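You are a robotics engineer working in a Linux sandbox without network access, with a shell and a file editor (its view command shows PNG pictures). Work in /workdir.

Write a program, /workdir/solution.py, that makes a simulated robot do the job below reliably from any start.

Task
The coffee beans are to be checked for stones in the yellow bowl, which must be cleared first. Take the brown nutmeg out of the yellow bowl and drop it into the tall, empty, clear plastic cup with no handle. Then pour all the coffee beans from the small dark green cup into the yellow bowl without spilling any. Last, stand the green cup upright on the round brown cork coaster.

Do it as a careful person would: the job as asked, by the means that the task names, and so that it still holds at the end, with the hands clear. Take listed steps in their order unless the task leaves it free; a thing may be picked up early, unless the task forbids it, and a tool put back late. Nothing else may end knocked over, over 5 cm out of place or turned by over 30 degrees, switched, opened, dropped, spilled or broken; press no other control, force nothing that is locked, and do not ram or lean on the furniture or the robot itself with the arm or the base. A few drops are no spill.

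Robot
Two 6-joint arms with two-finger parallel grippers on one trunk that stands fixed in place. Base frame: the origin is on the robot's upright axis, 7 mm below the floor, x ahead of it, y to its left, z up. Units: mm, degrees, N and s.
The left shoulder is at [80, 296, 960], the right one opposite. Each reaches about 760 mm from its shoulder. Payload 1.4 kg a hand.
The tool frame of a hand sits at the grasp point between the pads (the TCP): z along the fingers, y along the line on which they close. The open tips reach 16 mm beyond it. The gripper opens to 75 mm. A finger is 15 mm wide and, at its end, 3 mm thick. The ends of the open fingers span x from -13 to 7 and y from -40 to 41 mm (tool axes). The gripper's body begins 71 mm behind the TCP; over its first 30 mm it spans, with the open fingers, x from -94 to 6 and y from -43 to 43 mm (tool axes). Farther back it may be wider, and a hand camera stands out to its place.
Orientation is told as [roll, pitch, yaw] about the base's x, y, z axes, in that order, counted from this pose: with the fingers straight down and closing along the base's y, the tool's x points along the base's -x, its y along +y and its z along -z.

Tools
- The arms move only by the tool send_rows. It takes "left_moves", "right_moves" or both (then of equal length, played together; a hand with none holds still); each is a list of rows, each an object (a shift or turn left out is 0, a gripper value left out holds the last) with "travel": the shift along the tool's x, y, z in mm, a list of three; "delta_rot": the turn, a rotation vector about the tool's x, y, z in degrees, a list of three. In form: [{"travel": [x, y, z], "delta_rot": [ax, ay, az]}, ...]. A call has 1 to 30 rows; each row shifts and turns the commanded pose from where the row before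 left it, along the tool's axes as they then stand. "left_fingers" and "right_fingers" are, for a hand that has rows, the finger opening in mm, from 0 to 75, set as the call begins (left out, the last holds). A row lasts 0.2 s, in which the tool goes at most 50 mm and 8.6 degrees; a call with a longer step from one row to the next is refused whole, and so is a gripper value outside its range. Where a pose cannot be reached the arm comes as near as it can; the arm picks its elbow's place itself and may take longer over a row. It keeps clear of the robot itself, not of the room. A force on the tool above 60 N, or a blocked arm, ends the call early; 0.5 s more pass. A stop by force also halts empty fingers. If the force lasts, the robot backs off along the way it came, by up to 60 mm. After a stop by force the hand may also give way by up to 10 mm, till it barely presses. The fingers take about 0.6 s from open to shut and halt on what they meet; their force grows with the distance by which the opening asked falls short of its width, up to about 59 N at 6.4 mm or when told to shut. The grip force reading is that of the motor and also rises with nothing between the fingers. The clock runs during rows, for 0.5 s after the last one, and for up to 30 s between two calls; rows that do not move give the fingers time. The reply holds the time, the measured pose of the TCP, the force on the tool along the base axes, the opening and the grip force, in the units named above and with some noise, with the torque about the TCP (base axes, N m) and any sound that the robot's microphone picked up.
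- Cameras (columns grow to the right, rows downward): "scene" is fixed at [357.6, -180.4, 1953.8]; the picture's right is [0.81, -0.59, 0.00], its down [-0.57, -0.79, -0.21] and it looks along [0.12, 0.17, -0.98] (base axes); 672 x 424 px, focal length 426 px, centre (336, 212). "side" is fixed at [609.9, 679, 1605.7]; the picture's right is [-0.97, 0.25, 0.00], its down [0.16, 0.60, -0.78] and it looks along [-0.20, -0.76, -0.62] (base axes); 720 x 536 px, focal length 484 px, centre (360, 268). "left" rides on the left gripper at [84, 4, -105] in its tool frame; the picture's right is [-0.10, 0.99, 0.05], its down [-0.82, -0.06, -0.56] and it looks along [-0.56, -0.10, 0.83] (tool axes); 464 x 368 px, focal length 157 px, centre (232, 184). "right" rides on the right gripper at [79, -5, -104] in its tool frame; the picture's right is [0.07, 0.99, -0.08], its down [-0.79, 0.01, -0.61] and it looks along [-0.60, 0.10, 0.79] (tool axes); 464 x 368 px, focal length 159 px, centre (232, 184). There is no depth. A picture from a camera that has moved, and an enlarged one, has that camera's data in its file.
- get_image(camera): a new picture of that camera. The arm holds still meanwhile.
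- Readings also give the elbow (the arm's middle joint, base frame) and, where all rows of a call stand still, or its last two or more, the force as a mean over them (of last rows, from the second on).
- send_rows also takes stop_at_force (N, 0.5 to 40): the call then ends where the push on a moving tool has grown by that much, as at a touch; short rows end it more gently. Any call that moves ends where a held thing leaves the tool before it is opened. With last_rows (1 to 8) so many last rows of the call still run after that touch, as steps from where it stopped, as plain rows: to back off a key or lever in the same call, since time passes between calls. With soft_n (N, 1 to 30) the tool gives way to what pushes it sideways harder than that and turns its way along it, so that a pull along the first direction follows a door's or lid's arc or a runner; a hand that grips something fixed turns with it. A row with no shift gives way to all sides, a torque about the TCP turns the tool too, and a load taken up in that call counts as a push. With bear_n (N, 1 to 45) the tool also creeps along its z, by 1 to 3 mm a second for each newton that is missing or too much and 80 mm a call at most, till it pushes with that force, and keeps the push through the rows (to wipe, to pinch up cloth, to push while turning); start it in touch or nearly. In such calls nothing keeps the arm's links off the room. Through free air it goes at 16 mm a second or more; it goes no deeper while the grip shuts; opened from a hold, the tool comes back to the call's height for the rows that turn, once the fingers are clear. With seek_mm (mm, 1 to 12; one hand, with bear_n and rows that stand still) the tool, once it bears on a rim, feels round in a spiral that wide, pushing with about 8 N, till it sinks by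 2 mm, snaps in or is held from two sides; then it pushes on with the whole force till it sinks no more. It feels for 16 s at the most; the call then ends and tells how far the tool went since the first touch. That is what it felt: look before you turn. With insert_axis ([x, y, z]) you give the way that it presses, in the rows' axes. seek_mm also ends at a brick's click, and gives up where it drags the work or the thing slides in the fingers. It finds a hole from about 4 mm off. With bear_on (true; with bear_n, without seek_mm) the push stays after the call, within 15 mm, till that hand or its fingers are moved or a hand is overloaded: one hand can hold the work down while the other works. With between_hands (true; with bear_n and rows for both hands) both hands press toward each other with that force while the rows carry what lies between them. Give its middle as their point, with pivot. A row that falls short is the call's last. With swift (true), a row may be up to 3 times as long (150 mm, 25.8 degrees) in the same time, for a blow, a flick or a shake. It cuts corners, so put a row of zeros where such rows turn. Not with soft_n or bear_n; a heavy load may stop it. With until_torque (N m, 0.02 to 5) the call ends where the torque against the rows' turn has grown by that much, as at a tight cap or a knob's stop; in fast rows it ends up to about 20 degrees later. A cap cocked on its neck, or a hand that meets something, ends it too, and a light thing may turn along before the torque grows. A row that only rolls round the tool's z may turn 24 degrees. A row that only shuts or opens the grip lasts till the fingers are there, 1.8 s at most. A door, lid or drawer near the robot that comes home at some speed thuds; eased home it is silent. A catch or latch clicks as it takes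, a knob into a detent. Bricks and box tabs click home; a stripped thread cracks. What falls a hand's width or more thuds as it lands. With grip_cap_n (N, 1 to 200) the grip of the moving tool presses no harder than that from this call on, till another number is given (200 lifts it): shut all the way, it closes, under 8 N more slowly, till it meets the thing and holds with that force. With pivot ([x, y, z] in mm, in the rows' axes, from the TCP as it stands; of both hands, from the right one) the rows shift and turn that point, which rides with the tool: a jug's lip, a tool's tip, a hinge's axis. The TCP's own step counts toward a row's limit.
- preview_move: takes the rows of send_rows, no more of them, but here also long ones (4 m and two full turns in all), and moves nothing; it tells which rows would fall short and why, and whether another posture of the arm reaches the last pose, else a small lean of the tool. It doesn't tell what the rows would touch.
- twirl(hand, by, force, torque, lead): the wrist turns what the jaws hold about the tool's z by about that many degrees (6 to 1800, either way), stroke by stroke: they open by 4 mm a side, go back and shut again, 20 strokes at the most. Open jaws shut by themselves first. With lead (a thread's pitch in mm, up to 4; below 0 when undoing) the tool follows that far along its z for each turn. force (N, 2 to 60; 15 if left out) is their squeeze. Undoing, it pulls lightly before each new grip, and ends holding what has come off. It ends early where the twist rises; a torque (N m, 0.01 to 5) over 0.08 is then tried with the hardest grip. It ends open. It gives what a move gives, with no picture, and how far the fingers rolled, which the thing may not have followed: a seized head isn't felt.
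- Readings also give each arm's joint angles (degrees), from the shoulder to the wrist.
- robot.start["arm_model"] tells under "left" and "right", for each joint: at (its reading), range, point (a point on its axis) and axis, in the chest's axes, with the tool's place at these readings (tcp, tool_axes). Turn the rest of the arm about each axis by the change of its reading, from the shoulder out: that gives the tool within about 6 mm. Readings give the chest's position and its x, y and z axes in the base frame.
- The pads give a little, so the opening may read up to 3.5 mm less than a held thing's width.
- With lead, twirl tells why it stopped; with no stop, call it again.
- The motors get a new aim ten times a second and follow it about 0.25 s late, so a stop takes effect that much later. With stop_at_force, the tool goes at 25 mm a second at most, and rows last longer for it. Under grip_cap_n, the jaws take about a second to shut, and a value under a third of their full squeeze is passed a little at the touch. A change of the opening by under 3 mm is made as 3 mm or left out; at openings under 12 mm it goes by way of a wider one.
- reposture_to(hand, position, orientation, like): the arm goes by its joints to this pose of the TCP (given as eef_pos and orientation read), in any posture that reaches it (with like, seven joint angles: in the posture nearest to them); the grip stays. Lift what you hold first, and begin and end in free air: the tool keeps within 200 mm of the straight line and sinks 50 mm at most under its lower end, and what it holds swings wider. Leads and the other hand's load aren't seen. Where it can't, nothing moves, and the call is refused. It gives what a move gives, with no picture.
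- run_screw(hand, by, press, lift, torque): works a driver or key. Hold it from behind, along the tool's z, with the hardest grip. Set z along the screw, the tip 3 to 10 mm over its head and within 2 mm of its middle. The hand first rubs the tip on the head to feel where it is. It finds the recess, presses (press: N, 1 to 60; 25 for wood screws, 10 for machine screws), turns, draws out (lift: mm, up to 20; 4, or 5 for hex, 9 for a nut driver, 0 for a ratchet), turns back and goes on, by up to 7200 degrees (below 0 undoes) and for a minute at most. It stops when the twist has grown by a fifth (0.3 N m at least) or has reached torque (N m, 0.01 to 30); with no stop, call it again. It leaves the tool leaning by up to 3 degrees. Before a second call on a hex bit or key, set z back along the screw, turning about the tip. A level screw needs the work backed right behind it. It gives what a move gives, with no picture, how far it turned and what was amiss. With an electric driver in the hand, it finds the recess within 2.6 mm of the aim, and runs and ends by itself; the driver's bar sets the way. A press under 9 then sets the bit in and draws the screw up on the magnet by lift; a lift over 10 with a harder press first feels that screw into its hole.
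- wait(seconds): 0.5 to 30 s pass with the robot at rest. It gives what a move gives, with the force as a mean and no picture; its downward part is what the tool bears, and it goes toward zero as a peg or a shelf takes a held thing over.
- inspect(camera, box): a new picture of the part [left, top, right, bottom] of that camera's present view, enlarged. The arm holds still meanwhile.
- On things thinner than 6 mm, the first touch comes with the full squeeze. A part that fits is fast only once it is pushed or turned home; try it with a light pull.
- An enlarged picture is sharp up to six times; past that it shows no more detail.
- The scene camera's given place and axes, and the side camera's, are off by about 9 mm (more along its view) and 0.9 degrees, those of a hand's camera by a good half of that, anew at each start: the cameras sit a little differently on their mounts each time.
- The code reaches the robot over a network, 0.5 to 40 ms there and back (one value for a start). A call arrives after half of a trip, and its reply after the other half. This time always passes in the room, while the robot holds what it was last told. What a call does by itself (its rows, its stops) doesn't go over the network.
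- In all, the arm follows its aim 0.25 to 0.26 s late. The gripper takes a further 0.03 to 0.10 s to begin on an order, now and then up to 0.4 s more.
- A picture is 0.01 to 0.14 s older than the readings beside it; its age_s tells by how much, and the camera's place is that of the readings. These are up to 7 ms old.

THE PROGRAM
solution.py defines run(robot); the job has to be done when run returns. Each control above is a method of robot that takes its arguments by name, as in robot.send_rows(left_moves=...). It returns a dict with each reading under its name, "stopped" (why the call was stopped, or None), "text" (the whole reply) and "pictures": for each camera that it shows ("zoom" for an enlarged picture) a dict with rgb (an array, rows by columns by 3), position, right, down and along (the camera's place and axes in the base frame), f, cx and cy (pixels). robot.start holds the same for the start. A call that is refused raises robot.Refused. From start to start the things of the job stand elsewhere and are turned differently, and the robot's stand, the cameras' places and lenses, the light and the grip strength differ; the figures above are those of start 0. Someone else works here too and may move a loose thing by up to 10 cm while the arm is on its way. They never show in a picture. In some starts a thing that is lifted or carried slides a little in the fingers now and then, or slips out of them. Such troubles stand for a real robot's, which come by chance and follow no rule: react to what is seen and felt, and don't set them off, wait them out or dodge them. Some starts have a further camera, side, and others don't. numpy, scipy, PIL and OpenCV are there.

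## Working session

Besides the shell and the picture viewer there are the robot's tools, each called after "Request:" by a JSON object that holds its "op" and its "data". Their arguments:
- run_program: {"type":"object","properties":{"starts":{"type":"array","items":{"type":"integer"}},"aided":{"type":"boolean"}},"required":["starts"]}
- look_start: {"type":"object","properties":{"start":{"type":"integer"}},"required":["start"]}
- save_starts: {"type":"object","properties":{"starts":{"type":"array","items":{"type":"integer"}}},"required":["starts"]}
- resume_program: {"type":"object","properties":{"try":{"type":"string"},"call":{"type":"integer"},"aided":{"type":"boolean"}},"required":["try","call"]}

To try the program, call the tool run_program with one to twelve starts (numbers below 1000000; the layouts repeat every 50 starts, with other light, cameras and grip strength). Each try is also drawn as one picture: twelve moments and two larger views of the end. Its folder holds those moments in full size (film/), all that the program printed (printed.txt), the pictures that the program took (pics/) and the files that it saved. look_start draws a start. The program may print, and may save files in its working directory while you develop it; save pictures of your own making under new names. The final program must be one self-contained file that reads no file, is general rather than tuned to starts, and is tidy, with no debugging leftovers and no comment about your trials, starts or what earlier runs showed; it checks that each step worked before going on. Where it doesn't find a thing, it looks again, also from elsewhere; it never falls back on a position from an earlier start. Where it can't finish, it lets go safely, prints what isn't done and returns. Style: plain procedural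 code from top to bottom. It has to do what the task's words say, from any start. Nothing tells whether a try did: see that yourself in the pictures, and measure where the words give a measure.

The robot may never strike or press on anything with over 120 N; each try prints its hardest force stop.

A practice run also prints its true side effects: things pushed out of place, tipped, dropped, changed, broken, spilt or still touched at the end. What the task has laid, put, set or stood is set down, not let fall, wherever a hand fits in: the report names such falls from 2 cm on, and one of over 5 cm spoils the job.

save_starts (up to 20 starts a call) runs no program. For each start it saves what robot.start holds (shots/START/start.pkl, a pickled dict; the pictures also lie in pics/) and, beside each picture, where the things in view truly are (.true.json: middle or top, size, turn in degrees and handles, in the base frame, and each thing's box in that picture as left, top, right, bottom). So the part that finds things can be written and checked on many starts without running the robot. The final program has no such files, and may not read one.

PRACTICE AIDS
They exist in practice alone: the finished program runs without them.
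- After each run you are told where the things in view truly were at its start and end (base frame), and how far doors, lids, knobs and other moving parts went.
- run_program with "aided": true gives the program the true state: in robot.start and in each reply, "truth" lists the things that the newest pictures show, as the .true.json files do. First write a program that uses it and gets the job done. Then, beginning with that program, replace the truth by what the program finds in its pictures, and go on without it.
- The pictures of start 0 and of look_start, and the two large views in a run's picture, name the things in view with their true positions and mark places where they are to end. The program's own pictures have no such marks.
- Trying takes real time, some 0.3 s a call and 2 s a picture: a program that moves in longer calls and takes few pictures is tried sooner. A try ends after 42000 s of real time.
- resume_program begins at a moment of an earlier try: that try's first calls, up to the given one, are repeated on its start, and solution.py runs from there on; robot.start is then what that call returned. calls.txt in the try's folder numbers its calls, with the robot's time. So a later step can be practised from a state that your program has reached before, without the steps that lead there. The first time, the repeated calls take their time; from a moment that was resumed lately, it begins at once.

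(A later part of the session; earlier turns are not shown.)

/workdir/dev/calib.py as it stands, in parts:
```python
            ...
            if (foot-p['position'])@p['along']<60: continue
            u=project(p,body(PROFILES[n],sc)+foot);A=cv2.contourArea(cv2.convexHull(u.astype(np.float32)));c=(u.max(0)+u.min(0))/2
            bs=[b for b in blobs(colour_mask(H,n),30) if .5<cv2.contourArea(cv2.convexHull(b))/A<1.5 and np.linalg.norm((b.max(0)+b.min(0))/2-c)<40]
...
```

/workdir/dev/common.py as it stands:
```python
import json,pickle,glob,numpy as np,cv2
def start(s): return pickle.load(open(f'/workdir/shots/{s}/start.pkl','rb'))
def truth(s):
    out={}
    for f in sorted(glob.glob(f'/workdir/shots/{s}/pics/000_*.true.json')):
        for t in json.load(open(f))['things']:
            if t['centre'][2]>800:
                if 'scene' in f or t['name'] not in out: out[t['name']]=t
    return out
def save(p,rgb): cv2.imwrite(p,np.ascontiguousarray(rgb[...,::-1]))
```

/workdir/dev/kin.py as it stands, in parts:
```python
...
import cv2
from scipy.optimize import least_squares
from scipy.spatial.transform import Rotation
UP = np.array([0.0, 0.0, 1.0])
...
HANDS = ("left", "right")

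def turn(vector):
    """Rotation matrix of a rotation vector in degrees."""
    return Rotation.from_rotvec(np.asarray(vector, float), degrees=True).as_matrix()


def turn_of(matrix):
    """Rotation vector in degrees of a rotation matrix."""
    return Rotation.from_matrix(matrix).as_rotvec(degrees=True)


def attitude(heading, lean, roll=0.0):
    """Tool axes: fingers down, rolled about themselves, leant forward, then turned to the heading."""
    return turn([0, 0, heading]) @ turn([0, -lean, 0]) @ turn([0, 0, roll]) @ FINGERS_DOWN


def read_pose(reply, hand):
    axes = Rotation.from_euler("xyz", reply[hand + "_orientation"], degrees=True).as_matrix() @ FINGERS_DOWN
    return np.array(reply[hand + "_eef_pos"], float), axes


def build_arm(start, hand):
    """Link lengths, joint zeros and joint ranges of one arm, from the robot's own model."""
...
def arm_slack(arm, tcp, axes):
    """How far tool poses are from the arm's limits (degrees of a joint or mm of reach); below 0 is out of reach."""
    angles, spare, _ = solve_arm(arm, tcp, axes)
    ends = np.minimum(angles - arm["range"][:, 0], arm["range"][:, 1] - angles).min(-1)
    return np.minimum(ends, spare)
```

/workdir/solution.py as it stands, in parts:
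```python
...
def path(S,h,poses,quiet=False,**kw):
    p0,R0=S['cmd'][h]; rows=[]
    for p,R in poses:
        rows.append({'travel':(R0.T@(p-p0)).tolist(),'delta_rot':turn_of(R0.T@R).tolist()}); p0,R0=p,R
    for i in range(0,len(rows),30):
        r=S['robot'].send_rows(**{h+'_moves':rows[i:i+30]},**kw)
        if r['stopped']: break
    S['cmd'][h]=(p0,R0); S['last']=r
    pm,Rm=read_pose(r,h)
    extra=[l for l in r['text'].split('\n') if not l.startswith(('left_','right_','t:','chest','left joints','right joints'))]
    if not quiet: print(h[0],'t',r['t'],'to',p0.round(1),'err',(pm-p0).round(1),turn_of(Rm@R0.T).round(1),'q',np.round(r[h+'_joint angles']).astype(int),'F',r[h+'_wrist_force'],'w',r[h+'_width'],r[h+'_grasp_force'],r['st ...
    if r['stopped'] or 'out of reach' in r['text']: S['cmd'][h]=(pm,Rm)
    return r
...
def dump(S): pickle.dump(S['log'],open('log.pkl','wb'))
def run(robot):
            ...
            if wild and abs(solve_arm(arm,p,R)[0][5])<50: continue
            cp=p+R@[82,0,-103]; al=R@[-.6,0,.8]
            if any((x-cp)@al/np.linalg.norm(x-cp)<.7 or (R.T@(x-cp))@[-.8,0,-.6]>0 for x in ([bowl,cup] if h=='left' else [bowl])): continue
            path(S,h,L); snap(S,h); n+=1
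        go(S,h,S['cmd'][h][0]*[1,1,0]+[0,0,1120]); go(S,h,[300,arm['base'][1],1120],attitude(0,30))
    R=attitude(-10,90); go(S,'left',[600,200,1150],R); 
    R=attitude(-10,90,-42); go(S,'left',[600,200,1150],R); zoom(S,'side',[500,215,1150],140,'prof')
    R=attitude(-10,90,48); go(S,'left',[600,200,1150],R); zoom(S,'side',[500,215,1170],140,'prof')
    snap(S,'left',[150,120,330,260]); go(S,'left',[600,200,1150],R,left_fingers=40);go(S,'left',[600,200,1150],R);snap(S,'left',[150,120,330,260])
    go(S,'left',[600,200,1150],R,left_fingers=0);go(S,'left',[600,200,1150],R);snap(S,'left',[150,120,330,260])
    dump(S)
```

```bash
cd /workdir/dev; cat > vis.py <<'E'


# ---------------------------------------------------------------- pictures

CIRCLE = np.array([[np.cos(a), np.sin(a), 0.0] for a in np.linspace(0, 2 * np.pi, 48, endpoint=False)])
PROFILES = {
    "bowl": [(85.0, 60.0), (78.0, 45.0), (69.5, 30.0), (59.0, 15.0), (36.0, 0.0)],
    "cup": [(35.2, 65.0), (36.0, 63.3), (28.7, 0.0)],
    "coaster": [(45.0, 6.0), (45.0, 4.0)],
}
SIZE_SPREAD = {"bowl": 0.01, "cup": 0.015, "coaster": 0.06}
SHAKER_RINGS = [(44.0, 50.0), (41.0, 3.0)]


def body(profile):
    """Points on the surface of a round thing, counted from the middle of its foot."""
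    return np.vstack([CIRCLE * radius + UP * height for radius, height in profile])


def camera_axes(picture):
    return np.array([picture["right"], picture["down"], picture["along"]], float)


def project(picture, points):
    """Pixel positions (column, row) of points in the base frame."""
    seen = (np.asarray(points, float) - picture["position"]) @ camera_axes(picture).T
    return picture["f"] * seen[..., :2] / np.maximum(seen[..., 2:], 10.0) + [picture["cx"] - 0.5, picture["cy"] - 0.5]


def rays(picture, pixels):
    flat = (np.asarray(pixels, float) - [picture["cx"] - 0.5, picture["cy"] - 0.5]) / picture["f"]
    return picture["along"] + flat @ camera_axes(picture)[:2]


def on_level(picture, pixels, height):
    """Where the pixels' rays meet a level plane; rays that miss it end far away."""
    way = rays(picture, pixels)
    drop = max(picture["position"][2] - height, 5.0)
    return picture["position"] + way * drop / np.maximum(-way[..., 2:], 1e-4)


def pixel_grid(picture):
    rows, columns = picture["rgb"].shape[:2]
    return np.dstack(np.meshgrid(np.arange(columns), np.arange(rows)))


def in_picture(picture, pixels, border=0):
    rows, columns = picture["rgb"].shape[:2]
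    return ((pixels >= border) & (pixels <= [columns - 1 - border, rows - 1 - border])).all(-1)


def sample(image, pixels):
    """An image's values at pixel positions, 0 outside it."""
    return ndimage.map_coordinates(image, [pixels[..., 1], pixels[..., 0]], order=1)


def in_work_area(points):
    return (points[..., 0] > 280) & (points[..., 0] < 880) & (np.abs(points[..., 1]) < 680)


def true_colours(picture, table):
    """Hue, saturation and brightness after taking out the colour cast that the grey counter shows."""
    smooth = cv2.GaussianBlur(picture["rgb"].astype(np.float32), (0, 0), 0.7)
    spots = on_level(picture, pixel_grid(picture), table)
    greys = smooth[in_work_area(spots) & (spots[..., 0] > 380)]
    greys = greys[(greys.max(1) < 245) & (greys.min(1) > 80) & (greys.min(1) > 0.7 * greys.max(1))]
    cast = np.median(greys / greys.mean(1, keepdims=True), 0) if len(greys) > 500 else np.ones(3)
    return cv2.cvtColor((smooth * cast.min() / cast / 255).astype(np.float32), cv2.COLOR_RGB2HSV)


def colour_masks(picture, name):
    """The pixels that may belong to a thing, and those that have its typical colour."""
    hue, strength, light = np.moveaxis(picture["hsv"], -1, 0)
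    if name == "cup":
        green = (hue > 72) & (hue < 175) & (strength > 0.24) & (strength * light > 0.03)
        blue_rim = (hue >= 175) & (hue < 260) & (strength > 0.24) & (light < 0.6)
        return green | blue_rim, green
    if name == "coaster":
        tan = (hue > 15) & (hue < 58) & (strength > 0.26) & (light > 0.42)
        return tan, tan & (strength < 0.65)
    yellow = (hue > 15) & (hue < 64) & (strength > 0.36) & (strength * light > 0.2)
    return yellow, yellow & (strength > 0.62)


def blobs(mask, least):
    """Outer contours of a mask's patches, largest first."""
    mask = cv2.medianBlur(mask.astype(np.uint8), 3)
    contours = cv2.findContours(mask, cv2.RETR_EXTERNAL, cv2.CHAIN_APPROX_NONE)[0]
    return sorted((c[:, 0] for c in contours if cv2.contourArea(c) >= least), key=cv2.contourArea, reverse=True)


def hull_area(pixels):
    return cv2.contourArea(cv2.convexHull(pixels.astype(np.float32)))


def hull_mask(picture, pixels):
    corners = cv2.convexHull(np.clip(np.round(pixels), -9999, 9999).astype(np.int32))
    return cv2.fillConvexPoly(np.zeros(picture["rgb"].shape[:2], np.uint8), corners, 1) > 0


def outside_by(pixels, shape):
    """How far pixels lie outside the convex outline of other pixels."""
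    hull = shape[cv2.convexHull(shape.astype(np.float32), returnPoints=False)[:, 0]].astype(float)
    edges = np.roll(hull, -1, 0) - hull
    normals = np.stack([edges[:, 1], -edges[:, 0]], 1) / (np.linalg.norm(edges, axis=1, keepdims=True) + 1e-9)
    return (pixels @ normals.T - (hull * normals).sum(1)).max(1)


def placed(name, pose):
    """Surface points of a round thing whose pose is the middle of its foot and the way its axis points."""
    axis = unit(pose[3:])
    across = unit(np.cross(axis, [0.6, 0.8, 0.0]))
    return pose[:3] + body(PROFILES[name]) @ np.array([across, np.cross(axis, across), axis])


def fit_outline(picture, name, contour, axis, axis_spread):
    """Fit a round thing to a contour. Gives its pose, how much of its outline is matched, and the fit's linear model."""
    edge = contour[(outside_by(contour, contour) > -1.2) & in_picture(picture, contour, 2)].astype(float)
    if len(edge) < 12:
        return None
    edge = edge[::max(1, len(edge) // 70)]
    way = rays(picture, (contour.min(0) + contour.max(0)) / 2)
    depth = 400.0
    for _ in range(4):
        pose = np.r_[picture["position"] + way * depth - axis * PROFILES[name][0][1] / 2, axis]
        depth *= np.sqrt(hull_area(project(picture, placed(name, pose))) / hull_area(contour))
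    noise = np.hypot(0.5, 0.4 * picture["f"] / max(depth, 50.0))

    def misfit(change):
        gaps = outside_by(edge, project(picture, placed(name, pose + change))) + 0.5
        return np.r_[gaps / noise, change[3:] / axis_spread]

    scale = [1, 1, 1, 0.02, 0.02, 0.02]
    fit = least_squares(misfit, np.zeros(6), loss="soft_l1", x_scale=scale, max_nfev=25, ftol=1e-3)
    fit = least_squares(misfit, fit.x, loss="cauchy", x_scale=scale, max_nfev=15, ftol=1e-3)
    gaps = fit.fun[:-3]
    good = np.abs(gaps) < 2.5
    slopes = np.stack([(misfit(fit.x + step)[:-3] - gaps) / step.sum() for step in np.diag(scale) * 0.05], 1)
    shape = project(picture, placed(name, pose + fit.x))
    around = contour[np.abs(outside_by(contour, shape) + 0.5) < 3.5 * noise]
    length = cv2.arcLength(cv2.convexHull(shape.astype(np.float32)), True)
    weight = np.sqrt(8 / max(good.sum(), 8))
    return {"pose": pose + fit.x, "match": 1.1 * len(around) / length, "fill": hull_area(contour) / hull_area(shape),
            "gaps": gaps[good] * weight, "slopes": slopes[good] * weight}


def coloured_patches(picture, name):
    """Contours of the larger patches that have a thing's colour."""
    possible, typical = colour_masks(picture, name)
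    joined = cv2.morphologyEx(possible.astype(np.uint8), cv2.MORPH_CLOSE, np.ones((3, 3), np.uint8))
    share = {"cup": 0.2, "bowl": 0.3, "coaster": 0.7}[name]
    return [contour for contour in blobs(joined, 60)[:14] if typical[hull_mask(picture, contour)].mean() > share]


def sight(picture, name, table, doubt):
    """Find the bowl, the cup or the coaster standing on the counter; doubt is the camera's error in mm and radians."""
    best = None
    for contour in coloured_patches(picture, name):
        spots = on_level(picture, contour, table)
        if not in_work_area(spots).any():
            continue
        fit = fit_outline(picture, name, contour, UP, 0.03)
        if fit is None or not in_work_area(fit["pose"]) or fit["match"] < 0.55 or not 0.7 < fit["fill"] < 1.15:
            continue
        away = fit["pose"][:3] - picture["position"]
        leeway = 8 + doubt[0] + doubt[1] * np.hypot(*away[:2]) + (0.08 + 1.5 * SIZE_SPREAD[name]) * abs(away[2])
        if abs(fit["pose"][2] - table) < leeway and angle_between(fit["pose"][3:], UP) < 15:
            if best is None or fit["match"] > best["match"]:
                best = fit
    return best


def sight_shaker(picture, table):
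    """Find the clear cup by the two dark rings round its lower part. Gives the middle of its foot and a score."""
    grey = cv2.GaussianBlur(picture["rgb"].astype(np.float32).mean(2), (0, 0), 0.6)
    size = 2 * int(6 * picture["f"] / max(picture["position"][2] - table, 150.0)) + 3
    around = cv2.morphologyEx(grey, cv2.MORPH_CLOSE, cv2.getStructuringElement(cv2.MORPH_ELLIPSE, (size, size)))
    plain = cv2.medianBlur(picture["hsv"][..., 1], 5) < 0.3
    lines = np.clip(1 - grey / (around + 1) - 0.03, 0, 0.3) / 0.3 * (around > 70) * plain
    rings = body(SHAKER_RINGS)[::2]
    spots = np.stack(np.meshgrid(np.arange(300, 800, 3.0), np.arange(-670, 670, 3.0), table), -1).reshape(-1, 3)
    scores = np.concatenate([sample(lines, project(picture, part[:, None] + rings)).reshape(len(part), 2, -1).mean(2)
                             for part in np.array_split(spots, 8)])
    scores = np.sqrt(scores.prod(1))
    return spots[scores.argmax()], scores.max(), spots, scores


# ---------------------------------------------------------------- the estimate of where things and cameras are

SLOTS = {"table": slice(0, 1), "bowl": slice(1, 4), "cup": slice(4, 7), "coaster": slice(7, 10),
         "scene": slice(10, 16), "side": slice(16, 22), "left": slice(22, 28), "right": slice(28, 34)}


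def first_belief(shoulder_height):
    """Mean and covariance of the counter's height, each round thing's x, y and size, and each camera's turn and shift."""
    mean, spread = np.zeros(34), np.zeros(34)
    mean[0], spread[0] = shoulder_height - 80, 10
    for name in PROFILES:
        mean[SLOTS[name]], spread[SLOTS[name]] = [550, 0, 1], [500, 500, SIZE_SPREAD[name]]
    for camera in ("scene", "side"):
        spread[SLOTS[camera]] = [0.7, 0.7, 0.7, 8, 8, 14]
    for hand in HANDS:
        spread[SLOTS[hand]] = [3, 3, 3, 8, 8, 8]
    return mean, np.diag(spread ** 2)


def corrected(picture, error, pivot):
    """The picture with its camera turned about the pivot and shifted by the camera's error."""
    twist = turn(error[:3])
    right, down, along = camera_axes(picture) @ twist.T
    position = pivot + twist @ (picture["position"] - pivot) + error[3:]
    return dict(picture, position=position, right=right, down=down, along=along)


def fuse(mean, covariance, camera, pivot, sightings, heights):
    """Update the estimate with one picture's sightings. Gives mean, covariance and how badly they disagreed."""
    before = mean[SLOTS[camera]]
    root = np.linalg.cholesky(covariance)

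    def misfit(steps):
        state = mean + root @ steps
        error = state[SLOTS[camera]]
        back = turn(before[:3]) @ turn(error[:3]).T
        parts = [steps]
        for name, fit in sightings.items():
            x, y, size = state[SLOTS[name]]
            foot = back @ (np.array([x, y, state[0] + heights[name]]) - pivot - error[3:]) + pivot + before[3:]
            pose = np.r_[fit["eye"] + (foot - fit["eye"]) / size, back @ UP * np.linalg.norm(fit["pose"][3:])]
            gaps = fit["gaps"] + fit["slopes"] @ (pose - fit["pose"])
            parts.append(gaps - 0.6 * gaps.mean())  # an outline that is too wide all round says little
        return np.concatenate(parts)

    fit = least_squares(misfit, np.zeros(len(mean)), method="lm", max_nfev=400, ftol=1e-4)
    return mean + root @ fit.x, root @ np.linalg.inv(fit.jac.T @ fit.jac) @ root.T, 2 * fit.cost
E
python3 - <<'E'
s=open('/workdir/dev/kin.py').read()
s=s.replace("from scipy.optimize","from scipy import ndimage\nfrom scipy.optimize").replace('''def turn(vector)''','''def unit(vector):
    return vector / np.linalg.norm(vector)


def angle_between(a, b):
    return np.degrees(np.arccos(np.clip(unit(a) @ unit(b), -1, 1)))


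def turn(vector)''')
open('/workdir/dev/kin.py','w').write(s)
E
cat > t_scene.py <<'E'
from common import *
from kin import *
import time,sys
exec(open('vis.py').read())
np.set_printoptions(precision=1,suppress=True,linewidth=200)
NM={'bowl':'yellow bowl','cup':'coffee bean cup','coaster':'coaster'}
cam=sys.argv[1];E=[]
for s in range(60):
    p=dict(start(s)['pictures'][cam]);T=truth(s);t=time.time()
    m,C=first_belief(960);p['hsv']=true_colours(p,880)
    S={n:sight(p,n,880,(40,.03)) for n in NM};S={n:dict(f,eye=p['position']) for n,f in S.items() if f}
    t1=time.time()
    m,C,c=fuse(m,C,cam,p['position'],S,{n:0 for n in S});t2=time.time()
    q=corrected(p,m[SLOTS[cam]],p['position'])
    sh,sc,sp,scs=sight_shaker(q,m[0]);second=scs[np.linalg.norm(sp-sh,axis=1)>70].max()
    off=m[1:3]-T['yellow bowl']['centre'][:2]
    e={n:m[SLOTS[n]][:2]-T[NM[n]]['centre'][:2]-off for n in S if n!='bowl'};es=sh[:2]-T['shaker cup']['centre'][:2]-off
    E.append([m[0]-T['yellow bowl']['foot_top_z'][0],np.linalg.norm(off),sc,second,min(f['match'] for f in S.values()),m[3],m[6],m[9]*90/T['coaster']['size'][0],c,t1-t,t2-t1,time.time()-t2])
    if len(S)<3 or max(np.linalg.norm(v) for v in [es,*e.values()])>8 or sc<second*1.3: print(s,off,e,es,round(sc,2),round(second,2),{n:round(f['match'],2) for n,f in S.items()})
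np.set_printoptions(precision=2);print('z off sc second match sb sc sco cost t t t');print(np.percentile(E,[0,10,50,90,100],axis=0))
E
python3 t_scene.py scene | sed 's/np.float64//g;s/array//g;s/np.float32//g'
```

```text
5 [3.2 7.9] {'cup': ([6.7, 0.4]), 'coaster': ([11. , -0.9])} [0.8 3.1] 0.73 0.19 {'bowl': 0.98, 'cup': 0.97, 'coaster': 0.97}
8 [-10.6  -8.6] {'coaster': ([ 1. , -0.8])} [-0.4 -0.4] 0.73 0.18 {'bowl': 0.97, 'coaster': 0.96}
9 [-5.  -1.7] {'coaster': ([ 2. , -0.2])} [5.  1.7] 0.57 0.18 {'bowl': 0.98, 'coaster': 0.97}
10 [-10.7   2.1] {'coaster': ([ 0. , -4.2])} [2.7 5.9] 0.59 0.22 {'bowl': 0.98, 'coaster': 0.97}
11 [ 4.6 -4.4] {'coaster': ([3.9, 1.2])} [-1.6 -1.6] 0.52 0.22 {'bowl': 0.98, 'coaster': 0.96}
15 [ 8.1 -3.1] {'cup': ([4.1, 0.7]), 'coaster': ([ 7.8, -2.9])} [-1.1  2.1] 0.69 0.25 {'bowl': 0.99, 'cup': 0.95, 'coaster': 0.97}
17 [-11.2   9. ] {'cup': ([ 7.4, -3.7]), 'coaster': ([9.8, 4.2])} [-2.8 -0. ] 0.67 0.2 {'bowl': 0.97, 'cup': 0.9, 'coaster': 0.97}
25 [-17.3 -37.8] {'cup': ([ 2.7, -1.3]), 'coaster': ([ 5.8, -7.5])} [-3.7 -0.2] 0.79 0.22 {'bowl': 0.99, 'cup': 1.01, 'coaster': 0.97}
26 [-10.8  -5.7] {'coaster': ([ 0.6, -2.7])} [-1.2 -0.3] 0.72 0.2 {'bowl': 0.98, 'coaster': 0.97}
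28 [-1.7  4.8] {'coaster': ([ 1.3, -1.3])} [ 18.7 -19.8] 0.3 0.29 {'bowl': 0.98, 'coaster': 0.98}
37 [-13.7  -0.2] {'coaster': ([ 0.6, -0.5])} [-0.3 -0.8] 0.72 0.16 {'bowl': 0.99, 'coaster': 0.97}
38 [9.6 0.4] {'cup': ([-2.2,  1.7]), 'coaster': ([-8.8,  1.9])} [ 5.4 -1.4] 0.8 0.22 {'bowl': 0.98, 'cup': 0.71, 'coaster': 0.65}
39 [1.8 3.2] {'coaster': ([-2.6, -1.7])} [1.2 0.8] 0.8 0.21 {'bowl': 0.98, 'coaster': 0.97}
41 [ 1.5 17.4] {'coaster': ([ 0.7, -1. ])} [1.5 0.6] 0.65 0.28 {'bowl': 0.98, 'coaster': 0.97}
46 [-28.6   4.4] {'cup': ([ 8. , -1.5]), 'coaster': ([11.2,  3.9])} [-2.4  4.6] 0.76 0.22 {'bowl': 0.98, 'cup': 1.17, 'coaster': 0.96}
49 [ -0.3 -15.8] {'coaster': ([ 1.3, -7.5])} [-3.7  2.8] 0.6 0.2 {'bowl': 0.98, 'coaster': 0.97}
53 [-11.2   6.4] {'cup': ([-2.5,  0. ]), 'coaster': ([-8.1,  1.1])} [2.2 1.6] 0.76 0.22 {'bowl': 0.97, 'cup': 1.25, 'coaster': 0.97}
57 [18.2  1.3] {'coaster': ([ 0.7, -2.8])} [0.8 1.7] 0.61 0.28 {'bowl': 0.98, 'coaster': 0.97}
58 [20.6 15.9] {'coaster': ([-0.8,  4.2])} [ 1.4 -0.9] 0.62 0.23 {'bowl': 0.99, 'coaster': 0.96}
59 [-4.8  0.4] {'coaster': ([3.3, 0.1])} [-1.2  2.6] 0.7 0.29 {'bowl': 0.98, 'coaster': 0.97}
z off sc second match sb sc sco cost t t t
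[[-9.41  0.48  0.3   0.15  0.65  1.    0.98  0.97  6.09  0.07  0.01  0.2 ]
 [-7.77  4.45  0.57  0.17  0.8   1.    0.99  0.99  7.79  0.09  0.01  0.21]
 [-1.68 13.74  0.7   0.22  0.95  1.    0.99  1.01 16.98  0.15  0.02  0.23]
 [ 5.98 29.01  0.8   0.29  0.97  1.01  1.    1.03 33.21  0.22  0.02  0.24]
 [ 9.62 41.62  0.84  0.35  0.98  1.01  1.    1.05 65.07  0.36  0.02  0.24]]
```

```bash
cd /workdir/dev; cat > t2.py <<'E'
from common import *
from kin import *
exec(open('vis.py').read())
ims=[]
for s in [8,9,10,11,26,28,37,39,41,49,57,58,59,0]:
    p=dict(start(s)['pictures']['scene']);T=truth(s);p['hsv']=true_colours(p,880)
    l,t,r,b=T['coffee bean cup']['box'];x,y=(l+r)//2,(t+b)//2;m,g=colour_masks(p,'cup')
    f=lambda a:cv2.resize(a[y-28:y+28,x-28:x+28],None,fx=2.5,fy=2.5,interpolation=cv2.INTER_NEAREST)
    ims.append(np.vstack([f(p['rgb']),f(np.dstack([0*m,g,m&~g]).astype(np.uint8)*255)]))
save('m.png',np.hstack(ims))
E
python3 t2.py
```

```text
(no output)
```

View /workdir/dev/m.png

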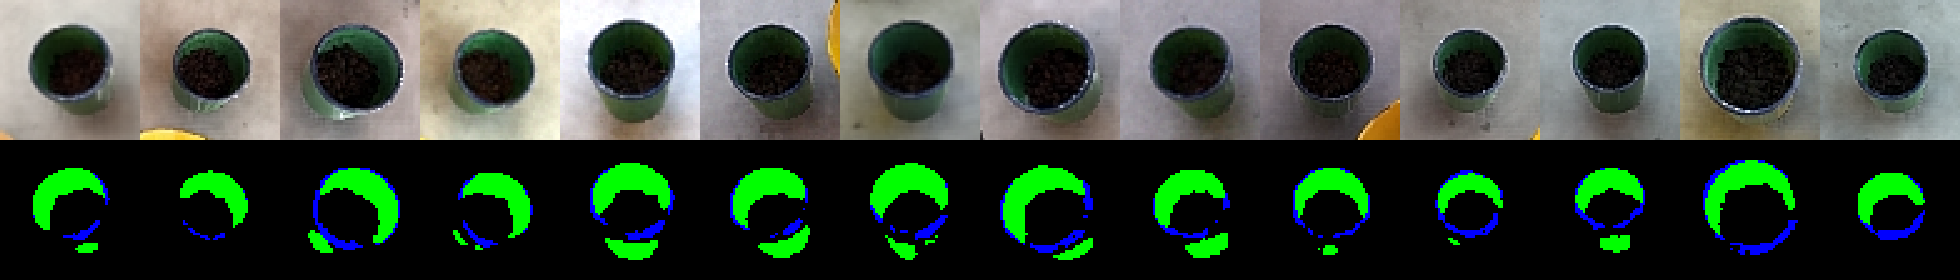

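```bash
cd /workdir/dev; python3 - <<'E'
s=open('vis.py').read()
s=s.replace('''def colour_masks(picture, name):''','''def colour_masks(picture, name, table):''')
s=s.replace('''        return green | blue_rim, green
''','''        way = rays(picture, pixel_grid(picture))
        from_above = -way[..., 2] > 1.2 * np.hypot(way[..., 0], way[..., 1])
        to_green = cv2.distanceTransform(1 - cv2.medianBlur(green.astype(np.uint8), 5), cv2.DIST_L2, 3)
        near = to_green < 50 * picture["f"] / max(picture["position"][2] - table, 100.0)
        beans = (light < 0.24) & from_above & near & ~picture["hidden"]
        return green | blue_rim | beans, green
''')
s=s.replace("def coloured_patches(picture, name):","def coloured_patches(picture, name, table):").replace("colour_masks(picture, name)\n","colour_masks(picture, name, table)\n").replace("in coloured_patches(picture, name):","in coloured_patches(picture, name, table):").replace('"cup": 0.2,','"cup": 0.15,')
s=s.replace('''return {"pose": pose + fit.x, "match": 1.1 * len(around) / length, "fill": hull_area(contour) / hull_area(shape),
''','''return {"pose": pose + fit.x, "eye": picture["position"],
            "match": 1.1 * len(around) / length, "fill": hull_area(contour) / hull_area(shape),
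''')
open('vis.py','w').write(s)
E
sed -i "s/p\['hsv'\]=true_colours(p,880)/p['hsv']=true_colours(p,880);p['hidden']=p['hsv'][...,0]<-1/" t_scene.py;  python3 t_scene.py scene | sed 's/np.float64//g;s/array//g;s/np.float32//g'
cat > act.py <<'E'


# ---------------------------------------------------------------- moving

FINGER_TIP = np.array([7.0, 1.0, 16.0])  # a shut finger's corner nearest the hand camera, in tool axes


def table_height(job):
    return job["mean"][0]


def hand_pose(job, hand):
    """Where the tool truly is, as far as the cameras tell."""
    error = job["mean"][SLOTS[hand]]
    tcp, axes = read_pose(job["reply"], hand)
    return tcp + error[3:], turn(error[:3]) @ axes


def as_read(job, hand, tcp, axes):
    """The readings that go with true tool poses."""
    error = job["mean"][SLOTS[hand]]
    return tcp - error[3:], turn(error[:3]).T @ axes


def slack(job, hand, tcp, axes):
    return arm_slack(job["arms"][hand], *as_read(job, hand, tcp, axes))


def opening(job, hand):
    return job["reply"][hand + "_width"]


def straight(start, goal, mm=30.0, degrees=6.0):
    """Poses along a straight line, no farther apart than given."""
    twist = turn_of(start[1].T @ goal[1])
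    count = int(max(np.linalg.norm(goal[0] - start[0]) / mm, np.linalg.norm(twist) / degrees)) + 1
    return [(start[0] + (goal[0] - start[0]) * k / count, start[1] @ turn(twist * k / count)) for k in range(1, count + 1)]


def send(job, hand, aims, **options):
    """Lead the motors' aim through poses given as readings. Tells whether it got through unstopped."""
    steps = []
    for aim in aims:
        steps += straight(steps[-1] if steps else job["aims"][hand], aim, 45.0, 8.0)
    for first in range(0, len(steps), 30):
        rows = []
        for tcp, axes in steps[first:first + 30]:
            last_tcp, last_axes = job["aims"][hand]
            rows.append({"travel": (last_axes.T @ (tcp - last_tcp)).tolist(), "delta_rot": turn_of(last_axes.T @ axes).tolist()})
            job["aims"][hand] = (tcp, axes)
        reply = job["reply"] = job["robot"].send_rows(**{hand + "_moves": rows}, **options)
        if reply["stopped"] or "out of reach" in reply["text"]:
            job["aims"][hand] = read_pose(reply, hand)
        if reply["stopped"]:
            return False
    return True


def follow(job, hand, poses, **options):
    return send(job, hand, [as_read(job, hand, *pose) for pose in poses], **options)


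def move(job, hand, tcp, axes, mm=30.0, degrees=6.0, **options):
    return send(job, hand, straight(job["aims"][hand], as_read(job, hand, tcp, axes), mm, degrees), **options)


def settle(job, hand, tcp, axes, within=2.0):
    """Work off what friction and sag leave between the tool and its goal."""
    for _ in range(4):
        miss = tcp - hand_pose(job, hand)[0]
        aim = (job["aims"][hand][0] + 0.8 * miss, as_read(job, hand, tcp, axes)[1])
        if np.linalg.norm(miss) < within or np.linalg.norm(aim[0] - as_read(job, hand, tcp, axes)[0]) > 16:
            break
        if arm_slack(job["arms"][hand], *aim) < 0.3 or not send(job, hand, [aim]):
            break
    return np.linalg.norm(tcp - hand_pose(job, hand)[0])


def set_fingers(job, hand, width, force=200, rows=2):
    send(job, hand, [job["aims"][hand]] * rows, **{hand + "_fingers": width}, grip_cap_n=force)
    return opening(job, hand)


# ---------------------------------------------------------------- looking

def hand_shadow(job, hand, picture):
    """The pixels of a hand camera that its own gripper covers, with a margin."""
    tcp, axes = hand_pose(job, hand)
    half = opening(job, hand) / 2
    finger = np.array([[9, -2, 18], [9, 5, 18], [-8, -2, 18], [-8, 5, 18], [9, -2, -58], [9, 32, -45], [-95, -2, -48], [-95, 32, -48]])
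    slide = np.array([[x, y, z] for x in (9, -95) for y in (-half - 32, half + 32) for z in (-54, -70)])
    parts = [(finger + [0, half, 0]) * [1, side, 1] for side in (-1, 1)] + [slide]
    return np.any([hull_mask(picture, project(picture, tcp + part @ axes.T)) for part in parts], 0)


def located(job, camera, raw):
    """A picture with its camera's place corrected by what is known of its errors."""
    pivot = raw["position"]
    if camera in HANDS:
        pivot, axes = read_pose(job["reply"], camera)
        raw = dict(raw, position=raw["position"] + axes @ job["mounts"][camera])
    return dict(corrected(raw, job["mean"][SLOTS[camera]], pivot), pivot=pivot)


def shoot(job, camera, around=None):
    """A new picture as the camera gives it: the whole view, or enlarged round some points."""
    robot = job["robot"]
    if around is not None:
        view = robot.start["pictures"][camera]
        if camera in HANDS:
            (old_tcp, old_axes), (tcp, axes) = read_pose(robot.start, camera), read_pose(job["reply"], camera)
            view = corrected(view, np.r_[turn_of(axes @ old_axes.T), tcp - old_tcp], old_tcp)
        pixels = project(located(job, camera, view), around)
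        full = np.array(view["rgb"].shape[1::-1], float)
        size = full * max((np.ptp(pixels, axis=0) / full).max(), 1 / 6)
        if size[0] < 0.9 * full[0]:
            corner = np.clip((pixels.min(0) + pixels.max(0) - size) / 2, 0, full - size)
            return robot.inspect(camera=camera, box=[int(v) for v in np.r_[corner, corner + size]])["pictures"]["zoom"]
    return robot.get_image(camera=camera)["pictures"][camera]


def prepared(job, camera, raw):
    picture = located(job, camera, raw)
    picture["hsv"] = true_colours(picture, table_height(job))
    picture["hidden"] = hand_shadow(job, camera, picture) if camera in HANDS else np.zeros(raw["rgb"].shape[:2], bool)
    return picture


def foot(job, name):
    """The middle of the bowl's, the cup's or the coaster's foot."""
    return np.r_[job["mean"][SLOTS[name]][:2], table_height(job) + job["heights"][name]]


def loosened(covariance, slot, spreads):
    extra = np.zeros(len(covariance))
    extra[SLOTS[slot]] = np.square(spreads)
    return covariance + np.diag(extra)


def look(job, camera, around=None, names=("bowl", "cup", "coaster")):
    """Take a picture and update the estimate from it. Gives the located picture, with the names of what it shows."""
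    raw = shoot(job, camera, around)
    covariance = job["covariance"]
    if camera in HANDS:
        tcp, axes = read_pose(job["reply"], camera)
        gone = np.linalg.norm(tcp - job["looked_from"][camera][0])
        turned = np.linalg.norm(turn_of(axes.T @ job["looked_from"][camera][1]))
        drift = np.repeat([0.1 + 0.002 * gone + 0.025 * turned, 0.7 + 0.02 * gone + 0.07 * turned], 3)
        covariance = loosened(covariance, camera, drift)
        job["looked_from"][camera] = (tcp, axes)
    spread = np.sqrt(np.diag(covariance))
    doubt = (3 * spread[SLOTS[camera]][5] + 2 * spread[0], 3 * np.radians(spread[SLOTS[camera]][:2].max()))
    picture = prepared(job, camera, raw)
    sightings = {name: sight(picture, name, table_height(job) + job["heights"][name], doubt) for name in names}
    sightings = {name: fit for name, fit in sightings.items() if fit}
    for name in sightings:
        covariance = loosened(covariance, name, [1.5, 1.5, 0.002])
    job["covariance"] = covariance
    if sightings:
        results = [fuse(job["mean"], covariance, camera, picture["pivot"], sightings, job["heights"])]
        if results[0][2] > 25:  # the picture disagrees with the estimate: see whether things were moved
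            for moved in [[name] for name in sightings] + [list(sightings)]:
                free = sum(loosened(0 * covariance, name, [80, 80, 0]) for name in moved) + covariance
                mean, after, cost = fuse(job["mean"], free, camera, picture["pivot"], sightings, job["heights"])
                results.append((mean, after, cost + 14 * len(moved)))
        job["mean"], job["covariance"], _ = min(results, key=lambda result: result[2])
    job["known"].update(sightings)
    return dict(picture, **located(job, camera, raw), shows=sightings)


def find_tip(picture, other, expected):
    """A fingertip's pixel in a picture, given another in which that finger stands elsewhere; None if unclear."""
    grey, behind = (cv2.GaussianBlur(p["rgb"].astype(np.float32).mean(2), (0, 0), 0.8) + 8 for p in (picture, other))
    ratio = grey / behind
    ratio /= np.median(ratio[:len(ratio) // 4])
    reach = 0.13 * picture["f"]
    window = (np.abs(pixel_grid(picture) - expected - [0, reach / 2]) < [reach, 1.5 * reach]).all(-1)
    patches = blobs(window & (ratio < 0.72), 0.05 * reach ** 2)
    if not patches:
        return None
    top = patches[0][patches[0][:, 1] <= patches[0][:, 1].min() + 1]
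    tip = np.array([top[:, 0].mean(), top[:, 1].min() - 0.5])
    backdrop = sample(behind, tip + CIRCLE[:, :2] * 0.15 * reach)
    return tip if backdrop.min() > 75 and np.abs(tip - expected).max() < 0.9 * reach else None


def calibrate_mount(job, hand):
    """Find how the hand camera sits from where it sees the fingertips, shut and open. Tells whether it could."""
    tcp, axes = hand_pose(job, hand)
    frame = tcp + np.array([[7, -58, 16], [7, 58, 16]]) @ axes.T
    set_fingers(job, hand, 0)
    shut = located(job, hand, shoot(job, hand, frame))
    half = set_fingers(job, hand, 75) / 2
    wide = located(job, hand, shoot(job, hand, frame))
    tcp, axes = hand_pose(job, hand)
    tips = tcp + ((FINGER_TIP + [0, half, 0]) * [[1, -1, 1], [1, 0, 1], [1, 1, 1]]) @ axes.T
    pairs = ((wide, shut), (shut, wide), (wide, shut))
    found = [find_tip(*pair, pixel) for pair, pixel in zip(pairs, project(wide, tips))]
    if any(tip is None for tip in found):
        return False
    fit = least_squares(lambda shift: (project(wide, tips - axes @ shift) - found).ravel(), np.zeros(3))
    if np.abs(fit.fun).max() > 0.009 * wide["f"] or np.linalg.norm(fit.x) > 18:
        return False
    job["mounts"][hand] = job["mounts"][hand] + fit.x
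    return True


def new_job(robot):
    """Everything that the steps share: the arms, their aims, the last reply and the estimate."""
    arms = {hand: build_arm(robot.start, hand) for hand in HANDS}
    poses = {hand: read_pose(robot.start, hand) for hand in HANDS}
    mean, covariance = first_belief(arms["left"]["base"][2])
    return {"robot": robot, "reply": robot.start, "arms": arms, "aims": dict(poses), "looked_from": dict(poses),
            "mounts": {hand: np.zeros(3) for hand in HANDS}, "mean": mean, "covariance": covariance,
            "heights": {name: 0.0 for name in PROFILES}, "known": set()}


def heading_to(job, hand, point):
    way = point - job["arms"][hand]["base"]
    return np.degrees(np.arctan2(way[1], way[0]))
E
cat > harness.py <<'E'


# ======== development harness
import pickle as _pk, traceback as _tb, types as _ty, time as _time
np.set_printoptions(precision=1, suppress=True, linewidth=220)
_L = {"f": None, "T": {}, "pics": [], "n": 0, "job": None}
def _log(*a):
    print(*a, file=_L["f"], flush=True)
def _true(n):
    t = _L["T"].get({"bowl": "yellow bowl", "cup": "coffee bean cup", "shaker": "shaker cup"}.get(n, n))
    return None if t is None else np.array(t["centre"])
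def _wrap(robot, name):
    def call(**kw):
        r = getattr(robot, name)(**kw); _L["n"] += 1
        for t in r.get("truth") or []:
            o = _L["T"].get(t["name"])
            if o and t["centre"][2] > 800 and t["name"] not in ("coffee bean cup", "nutmeg") and np.linalg.norm(np.array(o["centre"]) - t["centre"]) > 2: _log("   !! moved", t["name"], o["centre"], t["centre"])
            _L["T"][t["name"]] = t
        if name == "send_rows":
            h = "left" if "left_moves" in kw else "right"
            extra = [l for l in r["text"].split("\n") if not l.startswith(("left_", "right_", "t:", "chest", "left joints", "right joints"))]
            p, R = read_pose(r, h); a = _L["job"]["aims"][h]; c = _L["T"].get("coffee bean cup")
            _log(f"#{_L['n']} {h[0]} t{r['t']} n{len(kw[h+'_moves'])}", p.round().astype(int), "e", p - a[0], "q", np.delete(np.round(r[h + "_joint angles"]), 2).astype(int), "F", np.round(r[h + "_wrist_force"]).astype(int), "w", r[h + "_width"], r[h + "_grasp_force"],
                 {k: v for k, v in kw.items() if "moves" not in k} or "", r["stopped"] or "", extra or "", "" if c is None else f"cup{np.array(c['centre']).astype(int)}/{c['tilt']}")
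        for k, p in (r.get("pictures") or {}).items():
            j = _L["job"]
            _L["pics"].append({"n": _L["n"], "cam": kw.get("camera"), "pic": p, "truth": dict(_L["T"]), "job": _pk.loads(_pk.dumps({k: ({a: b for a, b in v.items() if a not in ("pictures", "truth")} if k == "reply" else v) for k, v in j.items() if k != "robot"}))})
        return r
    return call
_new_job, _look, _fuse, _run = new_job, look, fuse, run
def new_job(robot):
    _L["job"] = _new_job(robot); return _L["job"]
def fuse(*a):
    r = _fuse(*a); _L["costs"].append(round(r[2])); return r
def look(job, camera, *a, **k):
    _L["costs"] = []; p = _look(job, camera, *a, **k); m = job["mean"]
    _log(f"#{_L['n']} LOOK", camera, " ".join(f"{n}({f['match']:.2f}){foot(job, n)[:2] - (0 if _true(n) is None else _true(n)[:2])}x{m[SLOTS[n]][2]:.3f}" for n, f in p["shows"].items()), "z", round(m[0], 1), "err", m[SLOTS[camera]], _L["costs"])
    return p
def _short(v):
    if isinstance(v, np.ndarray): return str(v) if v.size < 8 else "arr"
    if isinstance(v, dict): return "{" + ",".join(f"{k}:{_short(x)}" for k, x in v.items()) + "}" if len(v) < 9 and "rgb" not in v else "."
    if isinstance(v, (tuple, list)): return "(" + ",".join(map(_short, v)) + ")" if len(v) < 6 else f"list{len(v)}"
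    return f"{v:.2f}" if isinstance(v, (float, np.floating)) else str(v)[:40]
def _trace(name):
    f = globals()[name]
    def g(*a, **k):
        t = _time.process_time(); r = f(*a, **k); _log("  ==", name, _short(a[1:]), "->", _short(r), f"{_time.process_time()-t:.1f}s"); return r
    globals()[name] = g
for _n in "calibrate_mount settle find_nutmeg find_shaker take_nutmeg drop_nutmeg take_cup cup_in_hand pour set_cup_down plan_grip plan_pour beans_in_cup nutmeg_in_shaker choose_route free_spot".split():
    if _n in globals(): _trace(_n)
def run(robot):
    _L["f"] = open("log.txt", "w"); _L["T"] = {t["name"]: t for t in robot.start.get("truth") or []}
    proxy = _ty.SimpleNamespace(start=robot.start, Refused=robot.Refused, **{n: _wrap(robot, n) for n in ("send_rows", "get_image", "inspect", "wait", "preview_move")})
    try:
        _run(proxy)
    except Exception:
        _log(_tb.format_exc()); print(_tb.format_exc()[-600:])
    finally:
        _pk.dump(_L["pics"], open("pics.pkl", "wb"))
E
cat > e3.py <<'E'
def run(robot):
    job=new_job(robot)
    look(job,'scene')
    for h in HANDS:
        p,R=job['aims'][h]; b=job['arms'][h]['base']
        a=(np.array([p[0],p[1],1025]),R); c=(np.array([p[0],p[1],1100]),attitude(heading_to(job,h,p),27)); d=(np.array([270,b[1],1100]),attitude(0,27))
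        send(job,h,straight((p,R),a)+straight(a,c)+straight(c,d))
        calibrate_mount(job,h); _log(job['mounts'][h])
    look(job,'scene'); look(job,'right'); look(job,'left')
    h='left'; lean=55
    def goal(back,up):
        f=foot(job,'cup'); hd=heading_to(job,h,f); R=attitude(hd,lean); fw=turn([0,0,hd])[:,0]
        return f+UP*(46+up)-fw*(4+back),R
    def rel():
        p,R=hand_pose(job,h); _log('   cup in tool',R.T@(foot(job,'cup')+46*UP-p))
    for back,up in((70,90),(65,25),(32,0),(0,0)):
        move(job,h,*goal(back,up),mm=30 if up else 10); settle(job,h,*goal(back,up),within=5 if up>30 else 1.5)
        look(job,h); rel()
        if up<30: look(job,h,foot(job,'cup')+body([(52,-12),(52,80)]),['cup']); rel(); settle(job,h,*goal(back,up),within=1.5); rel()
    shoot(job,'side',foot(job,'cup')+body([(90,0),(90,100)]))
    set_fingers(job,h,0,25,rows=5)
    p,G=hand_pose(job,h); f0=foot(job,'cup'); tcp=p-f0
    shoot(job,h); shoot(job,'side',foot(job,'cup')+body([(90,0),(90,100)]))
    move(job,h,p+UP*70,G,mm=15); shoot(job,h)
    hd=heading_to(job,h,f0); bowl=foot(job,'bowl')
    phi=hd-65; d0=turn([0,0,phi])[:,0]; ax=np.cross(UP,d0); lip=d0*34+UP*65
    def pose(t,yaw,z):
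        C=turn([0,0,yaw])@turn(ax*t); d=turn([0,0,yaw])@d0
        return bowl+UP*z-12*d+C@(tcp-lip),C@G
    Z=150
    best=max(np.arange(-150,60,5.),key=lambda y:min(slack(job,h,*pose(t,y,Z)) for t in(80,100,120,135)))
    _log('yaw',best,[slack(job,h,*pose(t,best,Z)) for t in(0,20,40,60,80,100,120,135)])
    y0=heading_to(job,h,bowl)-hd
    move(job,h,*pose(0,y0,Z+10),mm=20)
    follow(job,h,[pose(t,y0+(best-y0)*t/70,Z) for t in np.arange(2.5,71,2.5)])
    for t in range(80,136,8):
        follow(job,h,[pose(u,best,Z) for u in np.linspace(t-8,t,5)[1:]])
        shoot(job,'side',bowl+body([(130,0),(130,200)]))
    follow(job,h,[pose(t,y0+(best-y0)*min(t,70)/70,Z) for t in np.arange(124,-1,-4)])
    move(job,h,p+UP*70,G); move(job,h,p,G,mm=10); set_fingers(job,h,75); move(job,h,*goal(60,10),mm=10)
    shoot(job,'scene',bowl+body([(150,0)]))
E
cat kin.py vis.py act.py e3.py harness.py > ../solution.py
```

```text
3 [ -1.5 -13.5] {'cup': ([-1.6,  1.1]), 'coaster': ([-5.6, -5.8])} [ 4.5 -5.5] 0.49 0.19 {'bowl': 0.98, 'cup': 0.97, 'coaster': 0.96}
5 [3.2 7.9] {'cup': ([6.7, 0.4]), 'coaster': ([11. , -0.9])} [0.8 3.1] 0.73 0.19 {'bowl': 0.98, 'cup': 0.97, 'coaster': 0.97}
12 [-11.2 -27.7] {'cup': ([-0.3, -1.5]), 'coaster': ([-4.6, -7.6])} [ 0.2 -0.3] 0.62 0.19 {'bowl': 0.98, 'cup': 0.97, 'coaster': 0.98}
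15 [ 8.1 -3.1] {'cup': ([4.1, 0.7]), 'coaster': ([ 7.8, -2.9])} [-1.1  2.1] 0.69 0.25 {'bowl': 0.99, 'cup': 0.95, 'coaster': 0.97}
17 [-11.5   8.7] {'cup': ([ 7.4, -3.6]), 'coaster': ([9.8, 4.2])} [-2.5  0.3] 0.7 0.2 {'bowl': 0.97, 'cup': 0.9, 'coaster': 0.97}
25 [-17.6 -37. ] {'cup': ([ 2.8, -1.4]), 'coaster': ([ 5.8, -7.4])} [-3.4 -1. ] 0.77 0.23 {'bowl': 0.99, 'cup': 0.99, 'coaster': 0.97}
28 [0.9 9.5] {'cup': ([ 0.3, -0.2]), 'coaster': ([ 2.4, -0.2])} [ 19.1 -18.5] 0.29 0.29 {'bowl': 0.98, 'cup': 0.88, 'coaster': 0.98}
29 [-12.  -30.2] {'cup': ([ 2. , -4.1]), 'coaster': ([ 1.9, -9.6])} [-0.  -5.8] 0.59 0.19 {'bowl': 0.97, 'cup': 0.96, 'coaster': 0.96}
36 [7.5 3.3] {'cup': ([1.9, 3.4]), 'coaster': ([-2.1,  1.2])} [ 9.5 -0.3] 0.55 0.24 {'bowl': 0.98, 'cup': 0.94, 'coaster': 0.96}
38 [7.8 1. ] {'cup': ([-1.8,  2.1]), 'coaster': ([-8.8,  2.3])} [ 4.2 -2. ] 0.81 0.21 {'bowl': 0.98, 'cup': 0.78, 'coaster': 0.65}
46 [-29.2   4.2] {'cup': ([ 8.3, -1.7]), 'coaster': ([11.3,  3.2])} [-1.8  4.8] 0.75 0.22 {'bowl': 0.98, 'cup': 0.99, 'coaster': 0.96}
49 [ -0.3 -15.8] {'coaster': ([ 1.3, -7.5])} [-3.7  2.8] 0.6 0.2 {'bowl': 0.98, 'coaster': 0.97}
53 [-11.9   7. ] {'cup': ([-3.3,  0.7]), 'coaster': ([-8.1,  0.4])} [2.9 1. ] 0.76 0.21 {'bowl': 0.97, 'cup': 0.95, 'coaster': 0.97}
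z off sc second match sb sc sco cost t t t
[[-10.84   0.48   0.29   0.16   0.65   1.     0.98   0.97   8.28   0.08   0.02   0.21]
 [ -9.07   5.52   0.57   0.17   0.82   1.     0.99   0.99  13.65   0.1    0.02   0.22]
 [ -2.33  13.51   0.7    0.22   0.92   1.     0.99   1.01  19.19   0.16   0.02   0.23]
 [  6.49  29.94   0.81   0.28   0.97   1.01   1.     1.03  32.37   0.24   0.02   0.25]
 [ 11.51  40.97   0.84   0.36   0.98   1.01   1.     1.05  61.7    0.36   0.02   0.26]]
```

Request:
{"op": "run_program", "data": {"starts": [13], "aided": true}}

```text
start 13: the program ran to its end; ended at 49 s after 64 calls; force stops 0; side effects: beans cup tipped; spilled 13 ml or g; spilled 13 ml, and the words allow no drop; beans cup is still touched; something was spilt; picture: runs/006_start13/film.png
truly, at the start (base frame, mm): nutmeg middle [576.0, 3.0, 884.0], turned -92.0 degrees; shaker cup middle [514.0, -233.0, 947.0], turned -49.0 degrees; coffee bean cup middle [551.0, 158.0, 905.0], turned 87.0 degrees; yellow bowl middle [576.0, 3.0, 903.0], turned -92.0 degrees; coaster middle [595.0, 279.0, 875.0], turned 118.0 degrees; tall glass middle [451.0, 227.0, 639.0], turned -58.0 degrees; glass middle [460.0, -273.0, 620.0], turned 109.0 degrees; ramekin middle [433.0, -394.0, 595.0], turned -83.0 degrees; glass middle [431.0, -172.0, 620.0], turned 93.0 degrees; plate middle [538.0, 378.0, 659.0], turned -51.0 degrees; plate middle [538.0, 378.0, 654.0], turned 38.0 degrees; plate middle [537.0, 378.0, 648.0], turned -126.0 degrees; plate middle [538.0, 379.0, 642.0], turned -27.0 degrees; plate middle [537.0, 378.0, 636.0], turned 126.0 degrees; plate middle [538.0, 379.0, 630.0], turned -102.0 degrees; plate middle [538.0, 378.0, 625.0],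 turned 7.0 degrees
truly, at the end (base frame, mm): nutmeg middle [575.0, 3.0, 884.0], turned -92.0 degrees; shaker cup middle [514.0, -233.0, 947.0], turned -49.0 degrees; coffee bean cup middle [656.0, -81.0, 1066.0], turned 170.0 degrees; yellow bowl middle [576.0, 3.0, 903.0], turned -92.0 degrees; coaster middle [595.0, 279.0, 875.0], turned 118.0 degrees; milk frother switch middle [738.0, -327.0, 891.0], slid to 0.0 (shut 0.0, open 16.0); microwave door middle [271.0, -640.0, 1098.0], turned to 0.0 degrees (shut 0.0, open 100.0); milk frother middle [794.0, -370.0, 962.0], turned -122.0 degrees; kitchen roll middle [932.0, 205.0, 1002.0], turned -92.0 degrees
truly, parts that move: milk frother switch slides from 0 (shut) to 16 (open) mm: 0 at the start, 0 to 0 on the way, 0 at the end; microwave door turns from 0 (shut) to 100 (open) degrees: 0 at the start, 0 to 0 on the way, 0 at the end
and, *pose) for pose in poses], **options)
  File "solution.py", line 384, in send
    reply = job["reply"] = job["robot"].send_rows(**{hand + "_moves": rows}, **options)
                           ~~~~~~~~~~~~~~~~~~~~~~^^^^^^^^^^^^^^^^^^^^^^^^^^^^^^^^^^^^^^
  File "solution.py", line 608, in call
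    r = getattr(robot, name)(**kw); _L["n"] += 1
           ~~~~~~~~~~~~^^
Refused: row 1 steps farther than a row can; nothing moved
```

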